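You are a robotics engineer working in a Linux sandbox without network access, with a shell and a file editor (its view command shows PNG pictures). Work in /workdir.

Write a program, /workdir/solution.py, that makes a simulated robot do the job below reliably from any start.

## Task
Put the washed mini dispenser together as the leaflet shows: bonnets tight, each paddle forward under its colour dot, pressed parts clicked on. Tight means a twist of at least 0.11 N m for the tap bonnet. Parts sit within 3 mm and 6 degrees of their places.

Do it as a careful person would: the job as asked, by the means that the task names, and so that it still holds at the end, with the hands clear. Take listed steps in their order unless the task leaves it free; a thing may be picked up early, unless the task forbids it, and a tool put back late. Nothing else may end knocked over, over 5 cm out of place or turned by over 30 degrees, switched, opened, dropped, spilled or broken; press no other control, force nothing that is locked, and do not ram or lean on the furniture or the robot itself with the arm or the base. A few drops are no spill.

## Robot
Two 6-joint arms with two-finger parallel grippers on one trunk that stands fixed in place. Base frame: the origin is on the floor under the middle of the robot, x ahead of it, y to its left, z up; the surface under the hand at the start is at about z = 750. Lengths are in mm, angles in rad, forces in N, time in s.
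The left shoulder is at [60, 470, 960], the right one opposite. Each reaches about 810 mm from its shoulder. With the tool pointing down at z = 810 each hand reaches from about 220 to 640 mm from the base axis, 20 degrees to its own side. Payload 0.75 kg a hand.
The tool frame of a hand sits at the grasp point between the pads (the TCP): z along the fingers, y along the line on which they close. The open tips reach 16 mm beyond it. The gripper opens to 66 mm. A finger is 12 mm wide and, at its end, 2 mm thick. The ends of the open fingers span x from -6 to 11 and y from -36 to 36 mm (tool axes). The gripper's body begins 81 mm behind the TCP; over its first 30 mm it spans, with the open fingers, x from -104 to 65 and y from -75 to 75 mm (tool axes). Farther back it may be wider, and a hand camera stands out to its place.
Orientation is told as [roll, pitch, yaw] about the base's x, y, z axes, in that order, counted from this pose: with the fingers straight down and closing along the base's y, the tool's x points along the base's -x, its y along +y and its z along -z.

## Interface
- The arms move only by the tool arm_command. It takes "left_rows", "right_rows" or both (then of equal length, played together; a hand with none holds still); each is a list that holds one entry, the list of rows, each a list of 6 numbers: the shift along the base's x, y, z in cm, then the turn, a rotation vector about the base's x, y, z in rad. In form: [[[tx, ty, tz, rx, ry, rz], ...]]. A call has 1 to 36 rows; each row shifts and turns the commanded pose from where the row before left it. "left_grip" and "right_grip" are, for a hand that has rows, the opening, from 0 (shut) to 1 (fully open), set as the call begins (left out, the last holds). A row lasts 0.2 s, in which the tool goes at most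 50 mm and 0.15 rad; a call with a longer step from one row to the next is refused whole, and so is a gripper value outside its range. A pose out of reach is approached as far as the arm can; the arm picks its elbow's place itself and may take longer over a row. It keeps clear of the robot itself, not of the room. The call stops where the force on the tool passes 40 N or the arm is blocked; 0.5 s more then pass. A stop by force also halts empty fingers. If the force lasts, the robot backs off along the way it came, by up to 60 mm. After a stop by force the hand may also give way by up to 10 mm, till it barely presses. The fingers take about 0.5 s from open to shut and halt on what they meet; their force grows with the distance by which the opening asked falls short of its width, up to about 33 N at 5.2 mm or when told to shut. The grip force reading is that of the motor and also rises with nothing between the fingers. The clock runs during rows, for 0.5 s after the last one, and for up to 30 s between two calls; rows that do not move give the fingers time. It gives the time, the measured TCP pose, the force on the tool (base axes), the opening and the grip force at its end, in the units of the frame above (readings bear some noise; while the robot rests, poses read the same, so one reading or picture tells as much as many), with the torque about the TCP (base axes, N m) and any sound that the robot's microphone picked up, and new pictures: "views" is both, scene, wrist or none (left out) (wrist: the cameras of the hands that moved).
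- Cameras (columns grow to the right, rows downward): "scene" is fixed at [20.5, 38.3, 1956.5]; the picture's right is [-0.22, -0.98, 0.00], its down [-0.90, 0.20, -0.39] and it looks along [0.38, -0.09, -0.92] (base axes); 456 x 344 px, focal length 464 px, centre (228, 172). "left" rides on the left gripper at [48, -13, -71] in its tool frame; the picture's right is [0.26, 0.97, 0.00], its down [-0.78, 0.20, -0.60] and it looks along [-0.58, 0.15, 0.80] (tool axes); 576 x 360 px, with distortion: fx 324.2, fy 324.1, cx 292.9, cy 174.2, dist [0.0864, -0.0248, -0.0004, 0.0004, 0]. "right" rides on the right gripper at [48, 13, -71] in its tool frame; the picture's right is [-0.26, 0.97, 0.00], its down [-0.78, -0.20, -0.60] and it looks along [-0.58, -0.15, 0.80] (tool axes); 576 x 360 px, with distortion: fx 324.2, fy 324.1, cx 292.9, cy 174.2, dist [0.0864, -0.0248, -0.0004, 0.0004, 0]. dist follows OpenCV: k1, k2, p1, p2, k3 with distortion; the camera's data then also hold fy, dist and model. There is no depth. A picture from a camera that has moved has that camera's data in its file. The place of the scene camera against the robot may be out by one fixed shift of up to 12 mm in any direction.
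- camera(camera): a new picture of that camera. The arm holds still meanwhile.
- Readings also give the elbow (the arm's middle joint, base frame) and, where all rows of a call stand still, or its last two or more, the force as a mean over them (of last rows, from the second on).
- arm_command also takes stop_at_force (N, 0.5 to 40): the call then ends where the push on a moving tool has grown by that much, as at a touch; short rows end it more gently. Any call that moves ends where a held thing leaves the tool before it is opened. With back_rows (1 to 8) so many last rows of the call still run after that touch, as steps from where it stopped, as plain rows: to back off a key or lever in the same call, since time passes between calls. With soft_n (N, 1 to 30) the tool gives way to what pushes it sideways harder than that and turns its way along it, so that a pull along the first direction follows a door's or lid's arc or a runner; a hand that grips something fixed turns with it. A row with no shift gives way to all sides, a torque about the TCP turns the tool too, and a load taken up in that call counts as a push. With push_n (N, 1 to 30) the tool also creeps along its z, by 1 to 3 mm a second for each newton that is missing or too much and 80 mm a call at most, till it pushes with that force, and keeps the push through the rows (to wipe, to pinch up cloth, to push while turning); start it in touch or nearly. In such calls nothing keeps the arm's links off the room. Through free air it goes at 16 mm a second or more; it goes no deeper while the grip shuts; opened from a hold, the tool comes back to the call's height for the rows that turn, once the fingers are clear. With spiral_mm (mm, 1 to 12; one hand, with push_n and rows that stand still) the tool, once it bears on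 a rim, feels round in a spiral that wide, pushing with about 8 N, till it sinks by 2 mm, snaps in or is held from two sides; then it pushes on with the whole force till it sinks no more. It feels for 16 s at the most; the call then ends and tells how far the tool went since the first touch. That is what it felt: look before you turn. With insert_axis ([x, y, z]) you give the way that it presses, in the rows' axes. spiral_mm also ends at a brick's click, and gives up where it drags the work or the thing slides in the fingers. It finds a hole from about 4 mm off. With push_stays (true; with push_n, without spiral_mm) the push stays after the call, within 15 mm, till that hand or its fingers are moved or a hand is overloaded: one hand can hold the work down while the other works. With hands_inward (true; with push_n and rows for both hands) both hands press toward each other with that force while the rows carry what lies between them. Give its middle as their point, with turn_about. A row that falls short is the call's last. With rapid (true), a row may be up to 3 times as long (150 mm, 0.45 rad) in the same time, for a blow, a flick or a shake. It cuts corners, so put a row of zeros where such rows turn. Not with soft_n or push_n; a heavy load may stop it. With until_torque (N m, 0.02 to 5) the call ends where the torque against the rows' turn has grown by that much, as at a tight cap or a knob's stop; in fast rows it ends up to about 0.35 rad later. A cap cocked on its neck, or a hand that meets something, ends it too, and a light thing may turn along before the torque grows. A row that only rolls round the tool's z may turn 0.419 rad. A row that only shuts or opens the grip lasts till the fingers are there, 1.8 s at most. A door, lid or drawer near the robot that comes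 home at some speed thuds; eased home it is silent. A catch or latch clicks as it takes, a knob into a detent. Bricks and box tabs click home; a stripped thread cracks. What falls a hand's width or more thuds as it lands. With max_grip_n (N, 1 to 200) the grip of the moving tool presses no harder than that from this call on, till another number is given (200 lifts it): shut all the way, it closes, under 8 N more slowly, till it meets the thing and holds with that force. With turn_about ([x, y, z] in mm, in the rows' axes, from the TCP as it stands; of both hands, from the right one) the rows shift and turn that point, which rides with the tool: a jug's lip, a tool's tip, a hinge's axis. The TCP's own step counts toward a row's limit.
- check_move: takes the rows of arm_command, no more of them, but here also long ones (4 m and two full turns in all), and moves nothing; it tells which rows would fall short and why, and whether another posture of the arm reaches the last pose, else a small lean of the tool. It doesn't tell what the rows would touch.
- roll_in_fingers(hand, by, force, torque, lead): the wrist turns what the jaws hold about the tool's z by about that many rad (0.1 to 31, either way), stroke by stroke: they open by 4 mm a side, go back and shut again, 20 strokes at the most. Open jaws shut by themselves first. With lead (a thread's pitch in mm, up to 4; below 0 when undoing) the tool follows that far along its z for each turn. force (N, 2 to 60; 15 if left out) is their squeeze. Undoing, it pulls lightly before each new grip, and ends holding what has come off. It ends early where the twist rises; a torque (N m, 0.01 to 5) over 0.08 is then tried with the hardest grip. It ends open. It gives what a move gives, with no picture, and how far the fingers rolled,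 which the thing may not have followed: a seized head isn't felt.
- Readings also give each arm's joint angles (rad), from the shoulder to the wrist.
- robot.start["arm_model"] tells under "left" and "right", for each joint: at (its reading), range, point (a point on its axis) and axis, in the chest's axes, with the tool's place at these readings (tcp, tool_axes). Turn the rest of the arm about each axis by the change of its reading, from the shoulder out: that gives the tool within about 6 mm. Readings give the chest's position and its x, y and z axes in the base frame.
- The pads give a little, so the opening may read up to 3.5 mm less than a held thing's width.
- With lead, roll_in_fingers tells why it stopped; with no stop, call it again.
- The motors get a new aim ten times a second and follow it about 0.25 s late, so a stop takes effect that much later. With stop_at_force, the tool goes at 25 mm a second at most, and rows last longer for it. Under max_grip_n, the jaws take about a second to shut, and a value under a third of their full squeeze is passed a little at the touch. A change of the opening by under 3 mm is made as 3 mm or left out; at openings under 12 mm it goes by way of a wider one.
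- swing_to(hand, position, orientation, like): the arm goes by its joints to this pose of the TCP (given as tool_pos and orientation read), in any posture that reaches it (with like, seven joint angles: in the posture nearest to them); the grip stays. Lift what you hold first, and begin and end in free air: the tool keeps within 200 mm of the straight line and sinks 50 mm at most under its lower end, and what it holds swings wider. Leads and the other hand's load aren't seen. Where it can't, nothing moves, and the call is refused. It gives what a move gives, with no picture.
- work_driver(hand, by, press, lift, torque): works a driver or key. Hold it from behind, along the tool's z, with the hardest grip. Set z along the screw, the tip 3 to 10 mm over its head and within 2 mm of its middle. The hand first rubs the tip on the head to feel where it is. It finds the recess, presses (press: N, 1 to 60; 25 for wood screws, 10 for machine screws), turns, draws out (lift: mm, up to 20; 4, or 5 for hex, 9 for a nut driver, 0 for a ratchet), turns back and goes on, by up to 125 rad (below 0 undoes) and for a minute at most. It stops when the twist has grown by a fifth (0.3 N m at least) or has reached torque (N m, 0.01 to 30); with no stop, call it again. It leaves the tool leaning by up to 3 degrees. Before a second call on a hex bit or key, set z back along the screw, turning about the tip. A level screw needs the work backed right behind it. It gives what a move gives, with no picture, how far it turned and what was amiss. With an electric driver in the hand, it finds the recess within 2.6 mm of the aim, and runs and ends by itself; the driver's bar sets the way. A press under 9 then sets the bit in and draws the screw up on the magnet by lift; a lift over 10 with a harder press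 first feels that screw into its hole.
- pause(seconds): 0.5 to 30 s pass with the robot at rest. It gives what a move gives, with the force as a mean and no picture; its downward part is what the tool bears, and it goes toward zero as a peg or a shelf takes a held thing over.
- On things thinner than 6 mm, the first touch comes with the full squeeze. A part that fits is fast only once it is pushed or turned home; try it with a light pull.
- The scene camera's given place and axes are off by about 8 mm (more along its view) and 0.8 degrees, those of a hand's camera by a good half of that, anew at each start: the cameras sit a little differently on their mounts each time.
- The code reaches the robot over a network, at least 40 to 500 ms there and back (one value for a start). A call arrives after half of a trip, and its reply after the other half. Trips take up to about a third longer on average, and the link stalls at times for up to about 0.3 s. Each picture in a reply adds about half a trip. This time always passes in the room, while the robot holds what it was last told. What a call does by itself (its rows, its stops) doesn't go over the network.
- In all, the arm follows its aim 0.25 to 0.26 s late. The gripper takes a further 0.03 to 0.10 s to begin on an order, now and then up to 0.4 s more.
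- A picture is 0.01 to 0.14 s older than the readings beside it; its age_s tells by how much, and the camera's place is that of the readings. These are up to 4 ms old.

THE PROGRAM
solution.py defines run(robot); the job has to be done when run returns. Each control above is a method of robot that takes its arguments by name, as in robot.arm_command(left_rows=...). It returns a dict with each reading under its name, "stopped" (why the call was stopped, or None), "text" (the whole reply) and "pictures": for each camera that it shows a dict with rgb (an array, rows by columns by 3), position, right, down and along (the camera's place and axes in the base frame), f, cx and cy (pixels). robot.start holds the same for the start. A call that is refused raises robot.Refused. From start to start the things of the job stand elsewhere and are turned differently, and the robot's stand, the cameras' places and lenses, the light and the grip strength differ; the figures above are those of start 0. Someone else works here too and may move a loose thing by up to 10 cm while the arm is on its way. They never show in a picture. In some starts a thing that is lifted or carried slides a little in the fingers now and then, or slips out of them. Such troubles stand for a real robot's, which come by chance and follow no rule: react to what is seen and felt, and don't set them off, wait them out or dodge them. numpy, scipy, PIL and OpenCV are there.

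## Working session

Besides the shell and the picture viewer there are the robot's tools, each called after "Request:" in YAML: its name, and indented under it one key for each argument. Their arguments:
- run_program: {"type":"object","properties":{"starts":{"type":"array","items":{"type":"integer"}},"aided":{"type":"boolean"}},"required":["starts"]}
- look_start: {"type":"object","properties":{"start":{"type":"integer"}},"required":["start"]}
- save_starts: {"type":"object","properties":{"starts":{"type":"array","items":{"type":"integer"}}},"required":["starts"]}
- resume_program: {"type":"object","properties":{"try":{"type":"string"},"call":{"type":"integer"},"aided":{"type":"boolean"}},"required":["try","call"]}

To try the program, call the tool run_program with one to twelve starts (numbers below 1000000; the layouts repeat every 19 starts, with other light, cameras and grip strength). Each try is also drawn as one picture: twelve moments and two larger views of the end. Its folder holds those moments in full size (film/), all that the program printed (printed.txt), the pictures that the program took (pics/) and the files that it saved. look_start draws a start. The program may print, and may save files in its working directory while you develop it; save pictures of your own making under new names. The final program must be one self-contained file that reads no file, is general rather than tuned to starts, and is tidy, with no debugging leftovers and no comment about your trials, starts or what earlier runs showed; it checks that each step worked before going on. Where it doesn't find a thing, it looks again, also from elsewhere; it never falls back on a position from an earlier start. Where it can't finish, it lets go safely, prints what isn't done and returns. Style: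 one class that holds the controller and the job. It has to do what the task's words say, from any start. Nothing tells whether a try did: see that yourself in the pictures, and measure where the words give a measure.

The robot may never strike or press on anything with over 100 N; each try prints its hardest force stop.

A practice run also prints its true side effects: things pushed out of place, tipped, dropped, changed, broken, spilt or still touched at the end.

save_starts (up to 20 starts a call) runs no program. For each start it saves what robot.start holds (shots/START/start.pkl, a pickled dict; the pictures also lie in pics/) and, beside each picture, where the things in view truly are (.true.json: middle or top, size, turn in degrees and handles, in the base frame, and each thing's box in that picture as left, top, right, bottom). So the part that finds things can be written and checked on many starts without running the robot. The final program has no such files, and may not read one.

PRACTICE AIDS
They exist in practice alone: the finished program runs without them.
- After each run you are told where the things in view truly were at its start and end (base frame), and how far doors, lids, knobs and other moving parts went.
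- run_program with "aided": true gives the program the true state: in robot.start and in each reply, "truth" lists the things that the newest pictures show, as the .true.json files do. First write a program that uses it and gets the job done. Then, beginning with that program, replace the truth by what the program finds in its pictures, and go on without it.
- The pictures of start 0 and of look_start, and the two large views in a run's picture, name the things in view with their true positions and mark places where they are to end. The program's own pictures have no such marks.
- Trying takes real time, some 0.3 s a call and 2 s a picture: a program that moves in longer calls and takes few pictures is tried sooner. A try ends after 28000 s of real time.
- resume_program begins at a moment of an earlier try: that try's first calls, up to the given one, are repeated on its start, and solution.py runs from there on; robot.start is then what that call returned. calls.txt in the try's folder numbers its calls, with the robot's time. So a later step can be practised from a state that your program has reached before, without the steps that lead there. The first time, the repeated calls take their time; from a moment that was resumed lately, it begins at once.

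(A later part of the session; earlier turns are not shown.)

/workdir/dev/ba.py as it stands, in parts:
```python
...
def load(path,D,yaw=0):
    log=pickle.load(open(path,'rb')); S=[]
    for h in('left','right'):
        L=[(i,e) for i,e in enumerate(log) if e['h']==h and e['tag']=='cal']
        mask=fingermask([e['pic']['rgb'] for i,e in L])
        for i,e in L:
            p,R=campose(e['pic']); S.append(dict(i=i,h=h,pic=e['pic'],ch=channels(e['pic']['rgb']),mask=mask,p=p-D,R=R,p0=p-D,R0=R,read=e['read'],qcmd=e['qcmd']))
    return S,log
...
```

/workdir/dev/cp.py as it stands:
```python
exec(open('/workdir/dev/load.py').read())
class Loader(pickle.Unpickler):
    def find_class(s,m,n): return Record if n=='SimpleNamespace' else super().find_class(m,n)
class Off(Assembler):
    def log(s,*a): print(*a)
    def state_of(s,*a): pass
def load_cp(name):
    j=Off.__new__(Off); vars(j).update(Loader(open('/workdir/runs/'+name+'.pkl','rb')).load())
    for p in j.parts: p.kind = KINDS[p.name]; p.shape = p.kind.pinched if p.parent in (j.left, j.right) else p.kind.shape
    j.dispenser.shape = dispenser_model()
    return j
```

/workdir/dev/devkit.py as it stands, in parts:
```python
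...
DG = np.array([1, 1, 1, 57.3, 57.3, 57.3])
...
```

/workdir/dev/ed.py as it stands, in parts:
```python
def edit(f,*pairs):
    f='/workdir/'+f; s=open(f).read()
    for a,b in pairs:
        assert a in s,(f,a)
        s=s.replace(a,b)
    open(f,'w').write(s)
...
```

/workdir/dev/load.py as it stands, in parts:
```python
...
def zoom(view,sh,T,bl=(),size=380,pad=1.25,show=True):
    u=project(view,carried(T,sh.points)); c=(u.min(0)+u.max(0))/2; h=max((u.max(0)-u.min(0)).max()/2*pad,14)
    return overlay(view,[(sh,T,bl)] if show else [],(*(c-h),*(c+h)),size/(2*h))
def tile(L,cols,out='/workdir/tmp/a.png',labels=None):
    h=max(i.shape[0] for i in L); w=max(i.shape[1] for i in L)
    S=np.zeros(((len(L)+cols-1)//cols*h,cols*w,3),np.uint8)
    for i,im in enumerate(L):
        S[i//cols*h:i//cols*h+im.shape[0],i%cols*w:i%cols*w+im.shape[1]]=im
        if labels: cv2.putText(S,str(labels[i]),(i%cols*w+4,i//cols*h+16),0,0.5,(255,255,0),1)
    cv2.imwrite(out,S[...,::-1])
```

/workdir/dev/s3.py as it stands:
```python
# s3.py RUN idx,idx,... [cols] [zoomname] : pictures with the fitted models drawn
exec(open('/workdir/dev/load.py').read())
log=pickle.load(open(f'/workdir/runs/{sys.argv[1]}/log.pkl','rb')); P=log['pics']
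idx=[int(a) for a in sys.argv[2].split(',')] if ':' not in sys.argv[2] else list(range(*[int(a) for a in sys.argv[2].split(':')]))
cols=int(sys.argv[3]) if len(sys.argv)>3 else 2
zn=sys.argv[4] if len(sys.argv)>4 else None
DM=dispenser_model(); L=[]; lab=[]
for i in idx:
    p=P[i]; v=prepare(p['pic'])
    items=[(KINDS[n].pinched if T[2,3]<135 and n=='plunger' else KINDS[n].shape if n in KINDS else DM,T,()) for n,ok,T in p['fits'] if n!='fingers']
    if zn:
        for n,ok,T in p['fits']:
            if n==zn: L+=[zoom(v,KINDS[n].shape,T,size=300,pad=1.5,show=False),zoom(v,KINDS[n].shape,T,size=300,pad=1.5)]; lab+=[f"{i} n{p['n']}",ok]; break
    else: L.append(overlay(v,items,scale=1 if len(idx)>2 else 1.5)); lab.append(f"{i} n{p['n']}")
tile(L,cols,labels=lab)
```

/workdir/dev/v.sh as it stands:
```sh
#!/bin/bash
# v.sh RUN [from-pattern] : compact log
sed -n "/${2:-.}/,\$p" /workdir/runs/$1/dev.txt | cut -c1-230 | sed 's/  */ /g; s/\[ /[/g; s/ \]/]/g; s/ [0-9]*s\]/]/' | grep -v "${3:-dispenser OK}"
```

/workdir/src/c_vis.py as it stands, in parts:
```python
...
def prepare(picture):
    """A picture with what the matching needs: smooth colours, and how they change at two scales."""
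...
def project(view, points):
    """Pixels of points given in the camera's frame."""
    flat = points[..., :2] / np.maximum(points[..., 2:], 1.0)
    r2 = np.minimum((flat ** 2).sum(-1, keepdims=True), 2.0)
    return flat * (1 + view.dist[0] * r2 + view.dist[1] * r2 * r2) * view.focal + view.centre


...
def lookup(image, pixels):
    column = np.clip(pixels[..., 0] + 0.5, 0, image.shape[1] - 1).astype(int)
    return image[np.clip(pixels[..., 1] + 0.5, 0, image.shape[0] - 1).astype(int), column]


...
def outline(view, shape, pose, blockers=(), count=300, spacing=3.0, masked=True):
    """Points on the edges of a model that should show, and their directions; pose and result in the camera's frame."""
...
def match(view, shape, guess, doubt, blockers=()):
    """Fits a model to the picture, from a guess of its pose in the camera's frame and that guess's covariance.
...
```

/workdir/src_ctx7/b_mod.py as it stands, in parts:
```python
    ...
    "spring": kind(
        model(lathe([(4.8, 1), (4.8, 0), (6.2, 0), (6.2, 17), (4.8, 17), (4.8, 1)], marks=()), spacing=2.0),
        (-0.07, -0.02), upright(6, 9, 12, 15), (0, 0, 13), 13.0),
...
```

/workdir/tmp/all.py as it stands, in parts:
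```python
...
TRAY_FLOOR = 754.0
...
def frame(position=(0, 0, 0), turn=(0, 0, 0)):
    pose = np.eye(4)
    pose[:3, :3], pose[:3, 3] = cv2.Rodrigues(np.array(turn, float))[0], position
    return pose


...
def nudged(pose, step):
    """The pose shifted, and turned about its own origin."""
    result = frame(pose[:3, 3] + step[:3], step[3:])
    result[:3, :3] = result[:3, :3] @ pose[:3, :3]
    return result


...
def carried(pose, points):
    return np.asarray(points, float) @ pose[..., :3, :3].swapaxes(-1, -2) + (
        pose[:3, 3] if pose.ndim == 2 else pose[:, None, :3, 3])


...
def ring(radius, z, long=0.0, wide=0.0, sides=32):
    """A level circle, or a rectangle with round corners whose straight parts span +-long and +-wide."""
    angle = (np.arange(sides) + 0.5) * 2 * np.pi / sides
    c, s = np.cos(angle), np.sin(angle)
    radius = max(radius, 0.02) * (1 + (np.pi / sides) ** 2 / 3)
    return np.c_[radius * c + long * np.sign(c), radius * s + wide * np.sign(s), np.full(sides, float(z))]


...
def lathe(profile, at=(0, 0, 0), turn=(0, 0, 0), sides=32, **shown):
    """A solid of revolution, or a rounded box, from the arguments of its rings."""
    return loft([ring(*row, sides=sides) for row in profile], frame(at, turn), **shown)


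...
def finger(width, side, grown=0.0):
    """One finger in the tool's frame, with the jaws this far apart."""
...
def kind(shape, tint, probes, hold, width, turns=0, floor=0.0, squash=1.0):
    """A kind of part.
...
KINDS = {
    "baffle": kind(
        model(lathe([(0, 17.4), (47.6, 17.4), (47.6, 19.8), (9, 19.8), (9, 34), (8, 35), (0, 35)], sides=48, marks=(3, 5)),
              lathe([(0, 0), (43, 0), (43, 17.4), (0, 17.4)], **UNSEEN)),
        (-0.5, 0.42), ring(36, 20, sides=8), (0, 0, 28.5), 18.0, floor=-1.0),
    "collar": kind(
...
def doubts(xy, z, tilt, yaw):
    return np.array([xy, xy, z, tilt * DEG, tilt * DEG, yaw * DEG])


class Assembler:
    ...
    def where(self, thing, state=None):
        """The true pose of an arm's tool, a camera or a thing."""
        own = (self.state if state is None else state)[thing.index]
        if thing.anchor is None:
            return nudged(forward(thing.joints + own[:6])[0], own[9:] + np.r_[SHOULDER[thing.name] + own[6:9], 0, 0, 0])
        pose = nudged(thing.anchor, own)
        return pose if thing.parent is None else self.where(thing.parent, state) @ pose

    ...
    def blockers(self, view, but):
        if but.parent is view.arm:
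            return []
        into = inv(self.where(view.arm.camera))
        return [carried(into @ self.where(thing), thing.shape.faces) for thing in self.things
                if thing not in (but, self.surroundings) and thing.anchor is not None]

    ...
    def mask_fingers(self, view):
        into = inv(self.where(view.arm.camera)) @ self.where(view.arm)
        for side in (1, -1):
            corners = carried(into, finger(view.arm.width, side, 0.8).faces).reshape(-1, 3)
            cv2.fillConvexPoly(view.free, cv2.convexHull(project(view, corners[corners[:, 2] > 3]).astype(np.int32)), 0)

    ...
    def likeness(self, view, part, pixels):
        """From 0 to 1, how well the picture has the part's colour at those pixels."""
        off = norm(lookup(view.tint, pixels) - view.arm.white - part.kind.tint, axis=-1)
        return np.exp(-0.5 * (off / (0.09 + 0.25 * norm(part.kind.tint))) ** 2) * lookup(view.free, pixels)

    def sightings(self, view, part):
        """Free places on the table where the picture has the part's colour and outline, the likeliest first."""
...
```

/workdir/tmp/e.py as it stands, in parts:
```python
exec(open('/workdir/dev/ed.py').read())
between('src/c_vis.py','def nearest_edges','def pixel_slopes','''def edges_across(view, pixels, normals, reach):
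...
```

```bash
cd /workdir; cat > dev/t14.py <<'F'
# finder test on logged pictures: shares of true and false candidates
exec(open('/workdir/dev/cp.py').read())
NAMES={'tank baffle':'baffle','bottle collar':'collar','bottle spike':'spike','air filter':'filter','drip pan':'pan','drip grille':'grille','tap plunger':'plunger','tap spring':'spring','tap bonnet':'bonnet','red paddle':'red paddle','blue paddle':'blue paddle'}
run=sys.argv[1]; log=pickle.load(open(f'runs/{run}/log.pkl','rb'))
j=load_cp(run+'/'+sorted([f[:-4] for f in os.listdir('runs/'+run) if f.startswith('cp_')],key=lambda s:int(s[3:]))[0])
true={p.number:j.where(p) for p in j.parts if p.anchor is not None}
for p in j.parts: p.anchor=None
W=j.where
for i in map(int,sys.argv[2].split(',')):
    p=log['pics'][i]; v=prepare(p['pic']); v.arm=getattr(j,p['h']); v.arm.joints=p['joints']; v.arm.width=p['width']; j.mask_fingers(v)
    into=inv(j.where(v.arm.camera)); out=[]
    for name in KINDS:
        part=[q for q in j.parts if q.name==name][0]; doubt=doubts(4,1.5,2,7 if part.kind.turns else .1); axes=np.kron(np.eye(2),into[:3,:3])
        for pose in j.sightings(v,part):
            fit=match(v,part.shape,into@pose,axes@np.diag(doubt**2)@axes.T,j.blockers(v,part)); whole=len(outline(v,part.shape,into@pose,masked=False)[0])
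            if fit and fit.count>.7*whole:
                at=(inv(into)@nudged(into@pose,fit.step))[:3,3]; ok=any(norm(T[:3,3]-at)<6 for k,T in true.items() if j.things[k].name==name)
                if ok or fit.share>.55: out.append(f"{name}{'' if ok else ' FALSE'} {fit.share:.2f}")
    print(i,p['h'],'; '.join(out))
F
dev/v.sh 021_start0 . xx | grep -n "pic" | awk '{print $3,$4,$5}' | uniq | head -60 | tr '\n' ';'; echo; dev/v.sh 021_start6 . xx | grep -n "pic" | awk '{print $3,$4,$5}' | uniq | head -60 | tr '\n' ';'
```

```text
0 right fingers;1 left fingers;2 right dispenser;3 right dispenser;4 right dispenser;5 right dispenser;6 right dispenser;7 right pan;7 right grille;8 right plunger;8 right spring;8 right bonnet;8 right red;9 right pan;9 right grille;9 right bonnet;9 right red;9 right blue;10 left dispenser;11 left dispenser;12 left dispenser;13 left collar;13 left filter;14 left filter;14 left spike;15 left filter;15 left baffle;16 left baffle;17 left baffle;18 left baffle;19 right baffle;20 right baffle;21 right dispenser;21 right baffle;22 right dispenser;22 right baffle;23 right dispenser;23 right baffle;24 right dispenser;24 right baffle;25 right baffle;26 right baffle;27 right dispenser;27 right baffle;28 right dispenser;28 right baffle;29 right dispenser;29 right baffle;30 right dispenser;30 right baffle;31 left collar;32 left collar;33 left collar;34 right collar;35 right collar;36 right dispenser;36 right collar;37 right collar;38 right collar;39 right collar;
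0 right fingers;1 left fingers;2 right dispenser;3 right dispenser;4 right dispenser;5 right dispenser;6 right dispenser;7 right pan;7 right grille;7 right plunger;7 right spring;8 right plunger;8 right spring;8 right plunger;8 right bonnet;8 right red;9 right pan;9 right grille;9 right plunger;9 right spring;9 right bonnet;9 right red;9 right blue;10 right pan;10 right grille;10 right plunger;10 right spring;10 right bonnet;10 right red;11 right pan;11 right spring;12 right pan;12 right grille;12 right spring;13 left dispenser;14 left dispenser;15 left dispenser;16 left collar;16 left spike;16 left filter;17 left spike;17 left filter;17 left baffle;18 right dispenser;19 right dispenser;20 right dispenser;21 right dispenser;22 left baffle;23 left baffle;24 left baffle;25 left baffle;26 left baffle;27 left baffle;28 left baffle;29 left baffle;30 left baffle;31 left baffle;32 left baffle;33 left baffle;34 left baffle;
```

```bash
cd /workdir; python3 dev/t14.py 021_start0 7,8,9,13,14,15 & python3 dev/t14.py 021_start6 7,8,9,10,11,12,16,17; wait; dev/v.sh 021_start6 . xx | grep "pic \(8\|9\|10\|11\|12\) " | grep "spring\|NO"
```

```text
7 right spike FALSE 0.58; spike FALSE 0.75; spike FALSE 0.65; pan 1.00; pan 1.00; pan 1.00; pan FALSE 0.64; grille 0.92; grille 0.93; grille FALSE 0.80; grille FALSE 0.56; spring FALSE 0.61; bonnet FALSE 0.78; bonnet FALSE 0.61; bonnet FALSE 0.71; red paddle FALSE 0.60
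8 right spike FALSE 0.69; grille FALSE 0.57; grille FALSE 0.60; plunger 0.98; plunger 1.00; plunger 1.00; plunger 0.98; spring 0.76; spring 0.71; spring FALSE 0.56; bonnet 0.96; bonnet 0.99; bonnet FALSE 0.56; bonnet 0.98; red paddle 0.95; red paddle 0.94; red paddle 0.95
9 right spike FALSE 0.56; pan 0.89; pan 0.90; pan 0.95; pan 0.95; grille 0.90; grille 0.82; grille 0.91; grille FALSE 0.75; spring FALSE 0.64; spring FALSE 0.60; spring FALSE 0.68; spring FALSE 0.56; bonnet 0.98; red paddle 0.95; red paddle 0.95; red paddle 0.95; blue paddle 0.97; blue paddle 0.96; blue paddle 0.97; blue paddle 0.99
13 left collar 0.92; collar 0.92; collar 0.92; collar 0.92; spike FALSE 0.59; filter 0.98; filter 1.00; spring FALSE 0.61
14 left spike 0.85; filter 0.98; filter 1.00; grille FALSE 0.62; spring FALSE 0.64; spring FALSE 0.62
15 left baffle 0.86; baffle 0.87; baffle 0.87; filter 1.00; pan FALSE 0.56; pan FALSE 0.64; pan FALSE 0.65; pan FALSE 0.62; grille FALSE 0.58; grille FALSE 0.55; spring FALSE 0.59; blue paddle FALSE 0.62
7 right spike FALSE 0.57; pan FALSE 0.66; pan 1.00; pan FALSE 0.62; pan FALSE 0.84; grille 0.93; grille FALSE 0.63; grille FALSE 0.75; grille FALSE 0.81; plunger 0.99; plunger 1.00; plunger 1.00; spring FALSE 0.61; spring 0.88; bonnet FALSE 0.72; bonnet FALSE 0.56
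8 right plunger 1.00; plunger 0.98; plunger 0.98; plunger 1.00; spring 0.88; spring FALSE 0.67; spring FALSE 0.62; bonnet 0.93; bonnet 0.99; bonnet 0.97; red paddle 0.99; red paddle 0.99; red paddle 0.95
9 right pan 0.92; pan FALSE 0.69; pan FALSE 0.69; pan FALSE 0.70; grille 0.87; grille FALSE 0.61; grille 0.85; grille FALSE 0.56; plunger 0.98; plunger 0.96; spring FALSE 0.60; spring FALSE 0.64; bonnet 0.95; bonnet 0.96; bonnet FALSE 0.64; bonnet FALSE 0.65; red paddle 0.97; red paddle 0.96; red paddle 0.96; red paddle 0.96; blue paddle 1.00; blue paddle 1.00; blue paddle 0.99; blue paddle 0.99
10 right spike FALSE 0.62; pan FALSE 0.80; pan FALSE 0.62; pan 0.98; pan FALSE 0.56; grille 0.93; grille FALSE 0.72; grille FALSE 0.64; grille FALSE 0.56; plunger 0.98; plunger 0.98; plunger 0.98; spring 0.78; spring FALSE 0.79; spring FALSE 0.64; spring FALSE 0.77; bonnet 0.93; bonnet FALSE 0.58; red paddle FALSE 0.55
11 right spike FALSE 0.71; spike FALSE 0.59; pan 0.98; pan 0.98; pan FALSE 0.83; pan 0.98; grille FALSE 0.62; grille FALSE 0.64; grille FALSE 0.63; spring FALSE 0.55; spring FALSE 0.62; spring FALSE 0.60; bonnet FALSE 0.55
12 right spike FALSE 0.61; pan 0.99; pan 0.99; pan FALSE 0.86; pan 0.99; grille FALSE 0.67; grille FALSE 0.74; grille FALSE 0.71; spring FALSE 0.57; spring FALSE 0.63; spring FALSE 0.81
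16 left baffle 0.74; baffle FALSE 0.68; baffle 0.73; baffle FALSE 0.63; collar 0.97; collar 0.97; collar 0.97; collar 0.97; spike 0.88; spike FALSE 0.65; spike FALSE 0.67; spike 0.89; filter 0.95; filter 0.93; grille FALSE 0.58; grille FALSE 0.67; grille FALSE 0.58; grille FALSE 0.62; spring FALSE 0.76; spring FALSE 0.58; bonnet FALSE 0.70; bonnet FALSE 0.70; bonnet FALSE 0.71; blue paddle FALSE 0.77; blue paddle FALSE 0.65; blue paddle FALSE 0.57; blue paddle FALSE 0.81
17 left baffle 0.85; baffle 0.84; baffle 0.85; baffle 0.84; spike 0.83; spike FALSE 0.69; spike 0.85; filter 0.93; filter 0.95; spring FALSE 0.81; spring FALSE 0.77; spring FALSE 0.59; blue paddle FALSE 0.81; blue paddle FALSE 0.66
[15] pic 8 right spring OK share 0.92 n 26 surprise 1.0 step [-0.56 0.37 -1.06 -0.34 0.03 0.08]
[17] pic 9 right spring OK share 0.88 n 26 surprise 0.8 step [0.12 -0.15 0.42 -0.01 -0.05 -0.]
[19] pic 10 right spring OK share 0.81 n 27 surprise 0.5 step [-0.04 -0.07 0.07 0.1 0.02 0.01]
[21] pic 11 right spring OK share 0.87 n 39 surprise 0.5 step [0.15 0.01 0.07 0.03 0.2 0.15]
[23] pic 12 right spring OK share 0.56 n 18 surprise 0.5 step [0.24 -1.41 -0.91 0.16 -0.42 -0.27]
```

```bash
cd /workdir; python3 dev/s3.py 021_start6 8,10 1
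```

```text
(no output)
```

View /workdir/tmp/a.png

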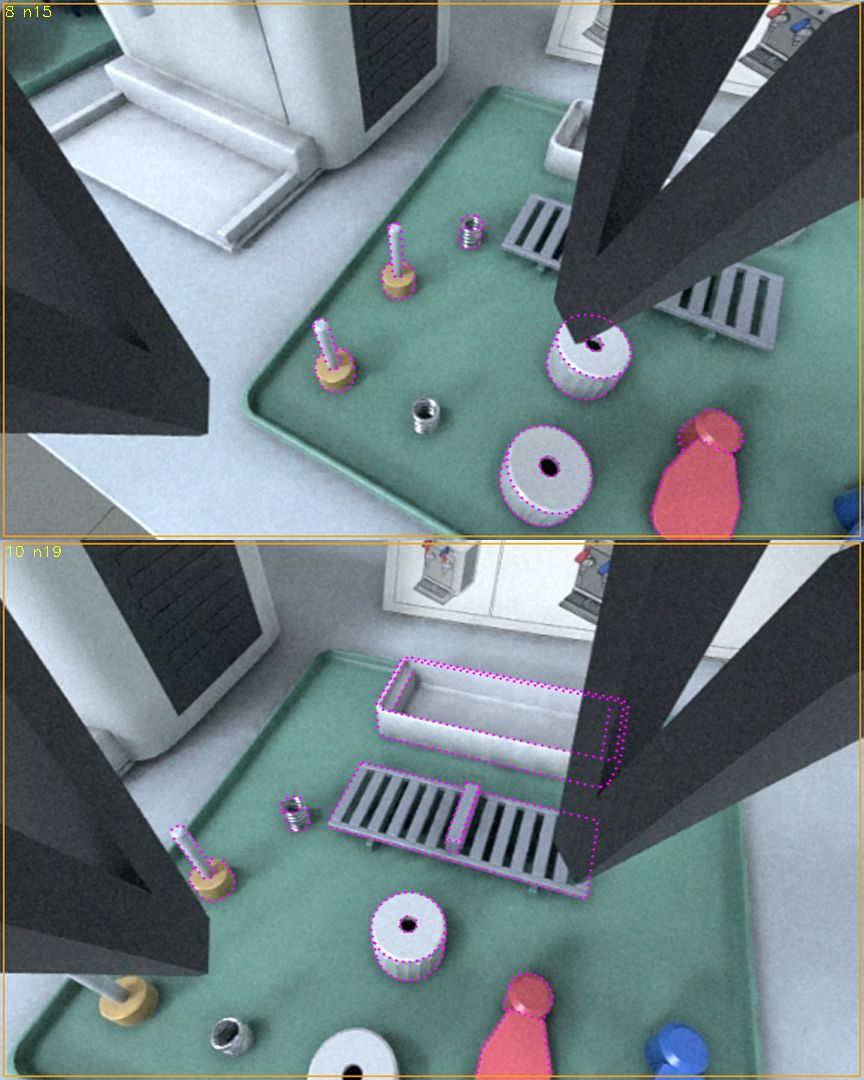

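```bash
cd /workdir; cat > dev/t15.py <<'F'
# spring cues at the true places, over runs
exec(open('/workdir/dev/cp.py').read())
L=[];lab=[]
for run in sys.argv[1:]:
    log=pickle.load(open(f'runs/{run}/log.pkl','rb'))
    j=load_cp(run+'/'+sorted([f[:-4] for f in os.listdir('runs/'+run) if f.startswith('cp_')],key=lambda s:int(s[3:]))[0])
    part=j.parts[7]
    for i,p in enumerate(log['pics'][:14]):
        if p['h']!='right' or i<7: continue
        v=prepare(p['pic']); v.arm=j.right; v.arm.joints=p['joints']; v.arm.width=p['width']; j.mask_fingers(v); into=inv(j.where(v.arm.camera))
        for t in p['truth']:
            if t['name']!='tap spring': continue
            pose=frame((*t['centre'][:2],TRAY_FLOOR)); doubt=doubts(4,1.5,2,.1); axes=np.kron(np.eye(2),into[:3,:3])
            f=match(v,part.shape,into@pose,axes@np.diag(doubt**2)@axes.T)
            if not f: continue
            T=nudged(into@pose,f.step); col=j.likeness(v,part,project(v,carried(T,part.kind.probes))).mean()
            print(run,i,f'share {f.share:.2f} n {f.count} colour {col:.2f} d {norm(T[:3,3]):.0f}',f.step*DG)
            L+=[zoom(v,part.shape,T,size=150,pad=1.6,show=False),zoom(v,part.shape,T,size=150,pad=1.6)]; lab+=[f'{run[4:]} {i}',f'{f.share:.2f} {col:.2f}']
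tile(L,8,labels=lab)
F
python3 dev/t15.py 021_start0 021_start3 021_start6
```

```text
021_start0 8 share 0.55 n 53 colour 0.09 d 243 [-14.14  -0.98   0.3   -0.66   0.1    0.07]
021_start0 8 share 0.41 n 51 colour 0.08 d 268 [-10.24   0.27   0.58  -0.9    1.72   1.27]
021_start3 7 share 0.66 n 70 colour 0.10 d 255 [-1.62  3.97  2.36 -0.71 -2.85 -2.12]
021_start3 8 share 0.66 n 53 colour 0.10 d 246 [-1.86  0.64  0.57  0.01  0.11  0.08]
021_start3 8 share 0.65 n 52 colour 0.09 d 266 [-4.42  1.74  1.25  0.65  0.72  0.54]
021_start3 9 share 0.56 n 50 colour 0.09 d 327 [-2.99  4.04  2.94 -0.59 -0.91 -0.68]
021_start6 7 share 0.74 n 35 colour 0.08 d 259 [-0.67 -6.81 -4.29  0.57  0.5   0.37]
021_start6 8 share 0.49 n 53 colour 0.10 d 242 [-3.85 -4.75 -2.81 -0.64 -0.34 -0.25]
021_start6 8 share 0.58 n 48 colour 0.10 d 303 [ 1.56 -2.8  -1.37 -0.8   0.06  0.05]
021_start6 9 share 0.58 n 52 colour 0.08 d 351 [-5.2  -2.56 -0.16 -0.27  0.26  0.19]
021_start6 10 share 0.61 n 64 colour 0.11 d 247 [-3.45 -2.35 -1.51 -1.47 -1.23 -0.91]
021_start6 10 share 0.53 n 51 colour 0.09 d 292 [-6.61 -2.82 -1.4  -0.49  0.24  0.18]
021_start6 11 share 0.64 n 50 colour 0.06 d 235 [-4.53 -3.66 -2.49 -4.57 -1.36 -0.97]
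```

```bash
cd /workdir; sed -i 's/j.parts\[7\]/j.parts[8]/' dev/t15.py; python3 dev/t15.py 021_start0 021_start3 021_start6
```

```text
021_start0 8 share 0.71 n 35 colour 0.87 d 243 [-12.31   0.16   0.89  -2.9    0.23   0.16]
021_start0 8 share 0.76 n 29 colour 0.97 d 267 [-12.82  -0.45  -0.21  -0.65   0.47   0.35]
021_start3 7 share 0.95 n 43 colour 0.87 d 255 [-1.1   1.85  0.83 -1.23  1.09  0.8 ]
021_start3 8 share 0.91 n 35 colour 0.83 d 247 [-0.56  2.95  2.88 -2.29  0.73  0.53]
021_start3 8 share 0.86 n 29 colour 0.91 d 265 [-1.81  1.13  0.63  0.29 -0.25 -0.19]
021_start3 9 share 0.92 n 26 colour 0.86 d 326 [-3.02  2.88  2.06  0.35  0.46  0.34]
021_start6 7 share 0.88 n 34 colour 0.87 d 261 [-1.48 -4.61 -1.73 -4.15  1.19  0.89]
021_start6 8 share 0.67 n 36 colour 0.71 d 243 [ 0.04 -4.   -1.93 -1.91  0.31  0.23]
021_start6 8 share 0.92 n 26 colour 0.97 d 300 [ 0.03 -7.51 -4.16 -0.25  0.24  0.18]
021_start6 9 share 0.92 n 26 colour 0.84 d 349 [-2.5  -4.97 -2.21 -0.69  0.76  0.56]
021_start6 10 share 0.72 n 43 colour 0.79 d 248 [-1.29 -5.1  -1.95 -0.75  0.15  0.11]
021_start6 10 share 0.78 n 27 colour 0.89 d 292 [-1.97 -4.73 -2.01 -1.11  0.14  0.1 ]
021_start6 11 share 0.87 n 39 colour 0.73 d 236 [-0.76 -4.94 -2.27 -1.81  0.51  0.39]
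```

View /workdir/tmp/a.png

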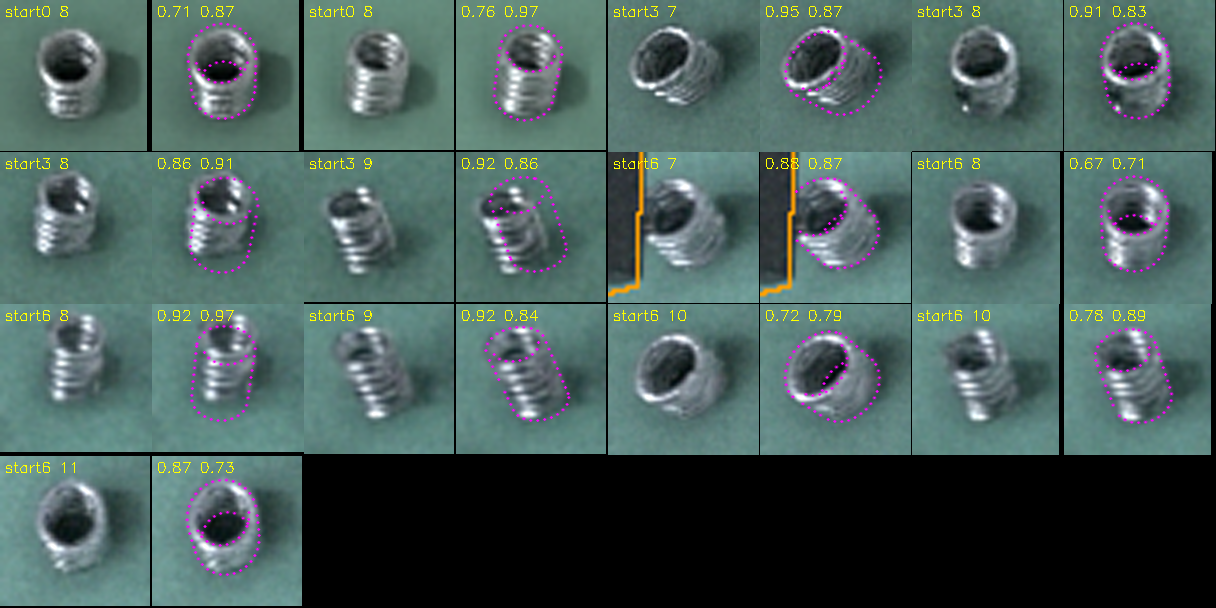

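```bash
cd /workdir; grep -c "spring OK" runs/*/dev.txt | grep -v ":0"; python3 - <<'F'
import json,glob
for f in glob.glob('/workdir/shots/0/pics/*.true.json'):
    t=json.load(open(f)); t=t if isinstance(t,list) else t['things']
    for u in t: print(u)
    break
F
```

```text
runs/011_start0/dev.txt:2
runs/012_start0/dev.txt:5
runs/013_start0/dev.txt:12
runs/013_start3/dev.txt:4
runs/014_start0/dev.txt:16
runs/014_start3/dev.txt:10
runs/015_start0/dev.txt:15
runs/015_start3/dev.txt:13
runs/021_start0/dev.txt:2
runs/021_start3/dev.txt:4
runs/021_start6/dev.txt:6
runs/022_start3/dev.txt:5
{'name': 'mini dispenser', 'centre': [501.0, -90.0, 870.0], 'size': [200.0, 251.0, 239.0], 'yaw': -90.0, 'tilt': 0, 'foot_top_z': [750.0, 989.0], 'box': [187, 91, 279, 225]}
{'name': 'bottle collar', 'centre': [400.0, 160.0, 778.0], 'size': [156.0, 156.0, 48.0], 'yaw': -90.0, 'tilt': 0, 'foot_top_z': [754.0, 802.0], 'box': [120, 197, 171, 256]}
{'name': 'tap plunger', 'centre': [343.0, -273.0, 780.0], 'size': [18.0, 18.0, 52.0], 'yaw': -90.0, 'tilt': 0, 'foot_top_z': [754.0, 806.0], 'box': [311, 209, 319, 219]}
{'name': 'tap spring', 'centre': [343.0, -323.0, 763.0], 'size': [14.0, 14.0, 18.0], 'yaw': -90.0, 'tilt': 0, 'foot_top_z': [754.0, 772.0]}
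{'name': 'tap plunger', 'centre': [405.0, -273.0, 780.0], 'size': [18.0, 18.0, 52.0], 'yaw': -90.0, 'tilt': 0, 'foot_top_z': [754.0, 806.0], 'box': [305, 187, 312, 197]}
{'name': 'tap spring', 'centre': [405.0, -323.0, 763.0], 'size': [14.0, 14.0, 18.0], 'yaw': -90.0, 'tilt': 0, 'foot_top_z': [754.0, 772.0]}
{'name': 'drip pan', 'centre': [563.0, -385.0, 766.0], 'size': [150.0, 58.0, 24.0], 'yaw': -90.0, 'tilt': 0, 'foot_top_z': [754.0, 778.0], 'box': [303, 120, 359, 150]}
{'name': 'drip grille', 'centre': [477.0, -385.0, 769.0], 'size': [141.0, 49.0, 14.0], 'yaw': -90.0, 'tilt': 0, 'foot_top_z': [762.0, 776.0], 'box': [313, 151, 366, 175]}
{'name': 'tank baffle', 'centre': [534.0, 372.0, 770.0], 'size': [96.0, 96.0, 35.0], 'yaw': 73.0, 'tilt': 3, 'foot_top_z': [748.0, 791.0], 'box': [49, 182, 84, 216]}
{'name': 'bottle spike', 'centre': [395.0, 295.0, 773.0], 'size': [27.0, 27.0, 39.0], 'yaw': -90.0, 'tilt': 0, 'foot_top_z': [754.0, 793.0], 'box': [95, 236, 107, 248]}
{'name': 'air filter', 'centre': [505.0, 285.0, 764.0], 'size': [20.0, 20.0, 20.0], 'yaw': -90.0, 'tilt': 0, 'foot_top_z': [754.0, 774.0], 'box': [96, 198, 105, 207]}
{'name': 'tap bonnet', 'centre': [343.0, -379.0, 767.0], 'size': [33.0, 33.0, 26.0], 'yaw': -90.0, 'tilt': 0, 'foot_top_z': [754.0, 780.0], 'box': [346, 199, 360, 213]}
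{'name': 'red paddle', 'centre': [375.0, -437.0, 764.0], 'size': [28.0, 57.0, 20.0], 'yaw': -90.0, 'tilt': 0, 'foot_top_z': [754.0, 774.0], 'box': [363, 180, 376, 202]}
{'name': 'tap bonnet', 'centre': [405.0, -379.0, 767.0], 'size': [33.0, 33.0, 26.0], 'yaw': -90.0, 'tilt': 0, 'foot_top_z': [754.0, 780.0], 'box': [339, 178, 353, 192]}
{'name': 'blue paddle', 'centre': [375.0, -497.0, 764.0], 'size': [28.0, 57.0, 20.0], 'yaw': -90.0, 'tilt': 0, 'foot_top_z': [754.0, 774.0], 'box': [383, 176, 397, 197]}
{'name': 'parts tray', 'centre': [455.0, 205.0, 756.0], 'size': [290.0, 300.0, 12.0], 'yaw': -90.0, 'tilt': 0, 'foot_top_z': [750.0, 762.0], 'box': [73, 154, 195, 272]}
```

```bash
cd /workdir; cat > dev/t16.py <<'F'
exec(open('/workdir/dev/load.py').read())
L=[];lab=[];S=[]
for run in ['013_start0','014_start0','014_start3','015_start0','015_start3','021_start3','022_start3']:
    log=pickle.load(open(f'runs/{run}/log.pkl','rb'))
    for i,p in enumerate(log['pics']):
        for n,ok,T in p['fits']:
            if n=='spring' and ok and norm(T[:3,3])<215:
                v=prepare(p['pic']); into=inv(p['cam'])@p['tool']
                for side in (1,-1):
                    c=carried(into,finger(p['width'],side,0.8).faces).reshape(-1,3); cv2.fillConvexPoly(v.free,cv2.convexHull(project(v,c[c[:,2]>3]).astype(np.int32)),0)
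                S.append((run,i,v,T,p['width'],p['cam']))
print(len(S))
for run,i,v,T,w,cam in S[::len(S)//16+1]:
    sh=KINDS['spring'].shape
    L+=[zoom(v,sh,T,size=190,pad=1.4,show=False),zoom(v,sh,T,size=190,pad=1.4)]; lab+=[f'{run} {i}',f'{norm(T[:3,3]):.0f} w{w}']
tile(L,6,labels=lab)
F
python3 dev/t16.py
```

```text
51
```

View /workdir/tmp/a.png

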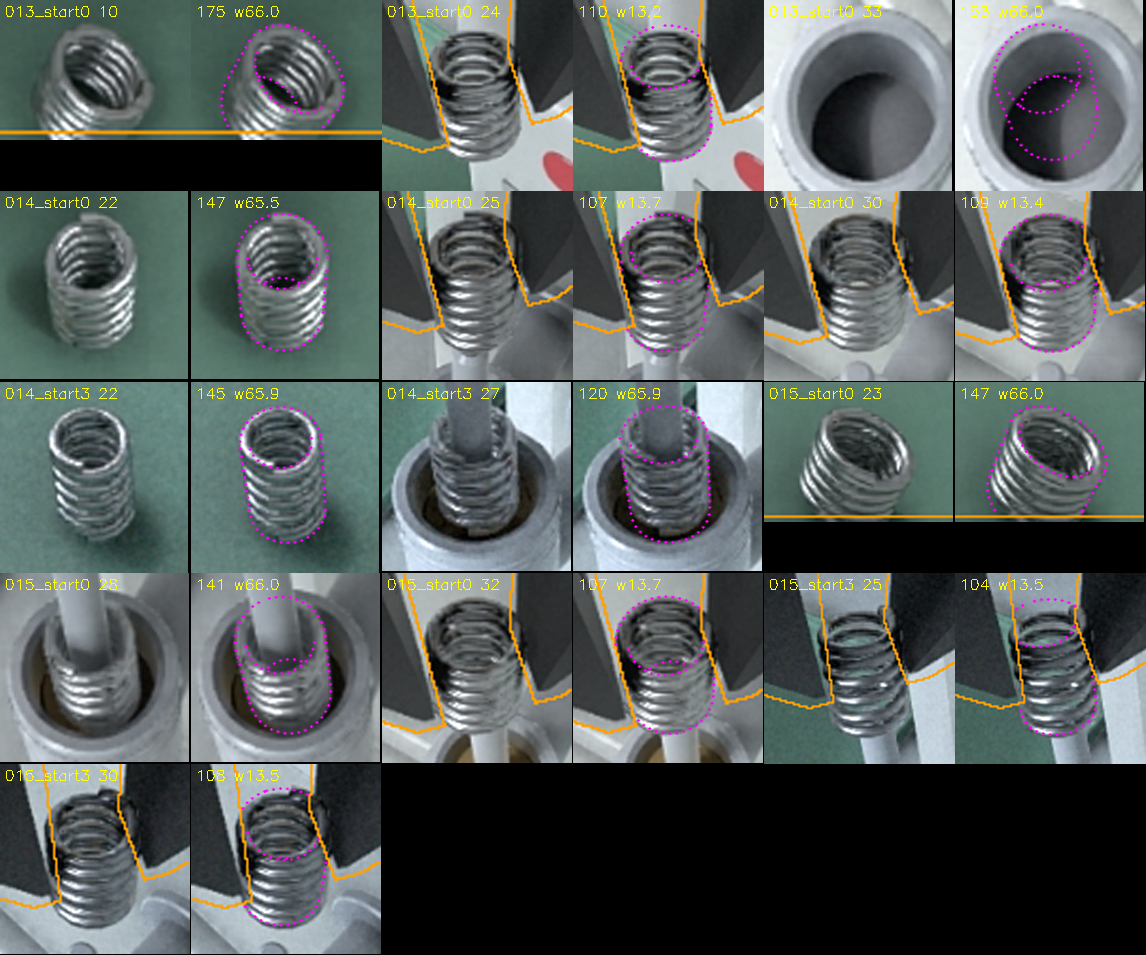

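```bash
cd /workdir; python3 - <<'F'
exec(open('/workdir/dev/ed.py').read())
edit('src/b_mod.py',("lathe([(4.8, 1), (4.8, 0), (6.2, 0), (6.2, 17), (4.8, 17), (4.8, 1)], marks=())","lathe([(0, 0), (6.2, 0), (6.2, 17), (4.8, 17), (4.8, 1), (0, 1)], marks=())"))
F
cat > dev/t17.py <<'F'
# spring candidates: share, colour, grain
exec(open('/workdir/dev/cp.py').read())
for run in sys.argv[1:]:
  log=pickle.load(open(f'runs/{run}/log.pkl','rb'))
  j=load_cp(run+'/'+sorted([f[:-4] for f in os.listdir('runs/'+run) if f.startswith('cp_')],key=lambda s:int(s[3:]))[0])
  D=j.where(j.dispenser)
  for p in j.parts: p.anchor=None
  part=j.parts[8]
  for i,p in enumerate(log['pics'][:18]):
    if i<5: continue
    v=prepare(p['pic']); v.arm=getattr(j,p['h']); v.arm.joints=p['joints']; v.arm.width=p['width']; j.mask_fingers(v)
    g=np.log(v.smooth.mean(2)+10); fine=np.abs(g-cv2.GaussianBlur(g,(0,0),2.0)); grain=cv2.GaussianBlur(fine,(0,0),1.5)
    into=inv(j.where(v.arm.camera)); out=[]; doubt=doubts(4,1.5,2,.1); axes=np.kron(np.eye(2),into[:3,:3])
    for pose in j.sightings(v,part):
        fit=match(v,part.shape,into@pose,axes@np.diag(doubt**2)@axes.T,j.blockers(v,part)); whole=len(outline(v,part.shape,into@pose,masked=False)[0])
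        if fit and fit.count>.7*whole:
            T=nudged(into@pose,fit.step); at=(inv(into)@T)[:3,3]; ok=any(norm((t['centre']-at)[:2])<17 for t in p['truth'] if t['name']=='tap spring')
            px=project(v,carried(T,np.r_[ring(4,4,sides=4),ring(4,13,sides=4)])); G=np.sort(lookup(grain,px))
            if ok or fit.share>.55: out.append(f"{'T' if ok else 'false'} {fit.share:.2f} c{j.likeness(v,part,px).mean():.2f} g{G.mean():.3f}/{G[1]:.3f}")
    print(run,i,p['h'],'; '.join(out))
F
python3 dev/t17.py 021_start0 021_start3 & python3 dev/t17.py 021_start6 020_start3; wait
```

```text
021_start0 5 right 
021_start0 6 right 
021_start0 7 right false 0.67 c0.78 g0.264/0.178; false 0.59 c0.81 g0.248/0.145
021_start0 8 right T 0.78 c0.81 g0.172/0.078; T 0.77 c0.95 g0.133/0.084; false 0.56 c0.76 g0.278/0.180
021_start0 9 right false 0.62 c0.75 g0.282/0.151; false 0.69 c0.64 g0.328/0.209; false 0.68 c0.61 g0.275/0.143
021_start0 10 left 
021_start0 11 left 
021_start0 12 left 
021_start0 13 left false 0.60 c0.77 g0.038/0.012; false 0.61 c0.50 g0.083/0.061
021_start0 14 left false 0.63 c0.28 g0.074/0.050; false 0.64 c0.36 g0.019/0.013
021_start0 15 left false 0.59 c0.58 g0.081/0.039; false 0.69 c0.13 g0.057/0.028
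021_start0 16 left 
021_start0 17 left 
021_start3 5 right 
021_start3 6 right 
021_start3 7 right T 0.92 c0.90 g0.159/0.071; false 0.74 c0.63 g0.181/0.100; false 0.64 c0.40 g0.137/0.072
021_start3 8 right T 0.76 c0.94 g0.160/0.080; T 0.94 c0.87 g0.184/0.115; false 0.68 c0.69 g0.175/0.124; false 0.68 c0.66 g0.257/0.183
021_start3 9 right false 0.56 c0.81 g0.269/0.198
021_start3 10 left 
021_start3 11 left 
021_start3 12 left 
021_start3 13 left false 0.59 c0.37 g0.079/0.024
021_start3 14 left false 0.57 c0.62 g0.079/0.041
021_start3 15 left 
021_start3 16 left 
021_start3 17 left false 0.74 c0.37 g0.088/0.055; false 0.56 c0.17 g0.033/0.009; false 0.80 c0.32 g0.012/0.008
021_start6 5 right 
021_start6 6 right 
021_start6 7 right false 0.59 c0.50 g0.218/0.108; false 0.58 c0.73 g0.200/0.089; T 0.97 c0.87 g0.152/0.114
021_start6 8 right T 0.85 c0.76 g0.119/0.065; T 0.71 c0.88 g0.138/0.069; false 0.62 c0.64 g0.238/0.153
021_start6 9 right false 0.62 c0.65 g0.224/0.116; false 0.65 c0.63 g0.231/0.121; false 0.56 c0.82 g0.330/0.192
021_start6 10 right T 0.79 c0.94 g0.118/0.073; T 0.87 c0.92 g0.130/0.047; false 0.64 c0.81 g0.264/0.139
021_start6 11 right 
021_start6 12 right false 0.85 c0.34 g0.087/0.026; false 0.58 c0.71 g0.131/0.095; false 0.78 c0.34 g0.086/0.023; false 0.65 c0.40 g0.094/0.029
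021_start6 13 left 
021_start6 14 left 
021_start6 15 left 
021_start6 16 left false 0.55 c0.73 g0.047/0.009
021_start6 17 left false 0.78 c0.21 g0.075/0.041; false 0.85 c0.29 g0.079/0.041; false 0.79 c0.29 g0.051/0.026
020_start3 5 right 
020_start3 6 right 
020_start3 7 left 
020_start3 8 left 
020_start3 9 left 
020_start3 10 left false 0.67 c0.38 g0.077/0.018
020_start3 11 left false 0.58 c0.52 g0.084/0.045; false 0.60 c0.64 g0.069/0.029
020_start3 12 left 
020_start3 13 left 
020_start3 14 left false 0.64 c0.33 g0.086/0.059; false 0.62 c0.73 g0.046/0.019; false 0.70 c0.31 g0.016/0.011; false 0.73 c0.82 g0.031/0.017
020_start3 15 left 
020_start3 16 left false 0.58 c0.79 g0.033/0.012
```

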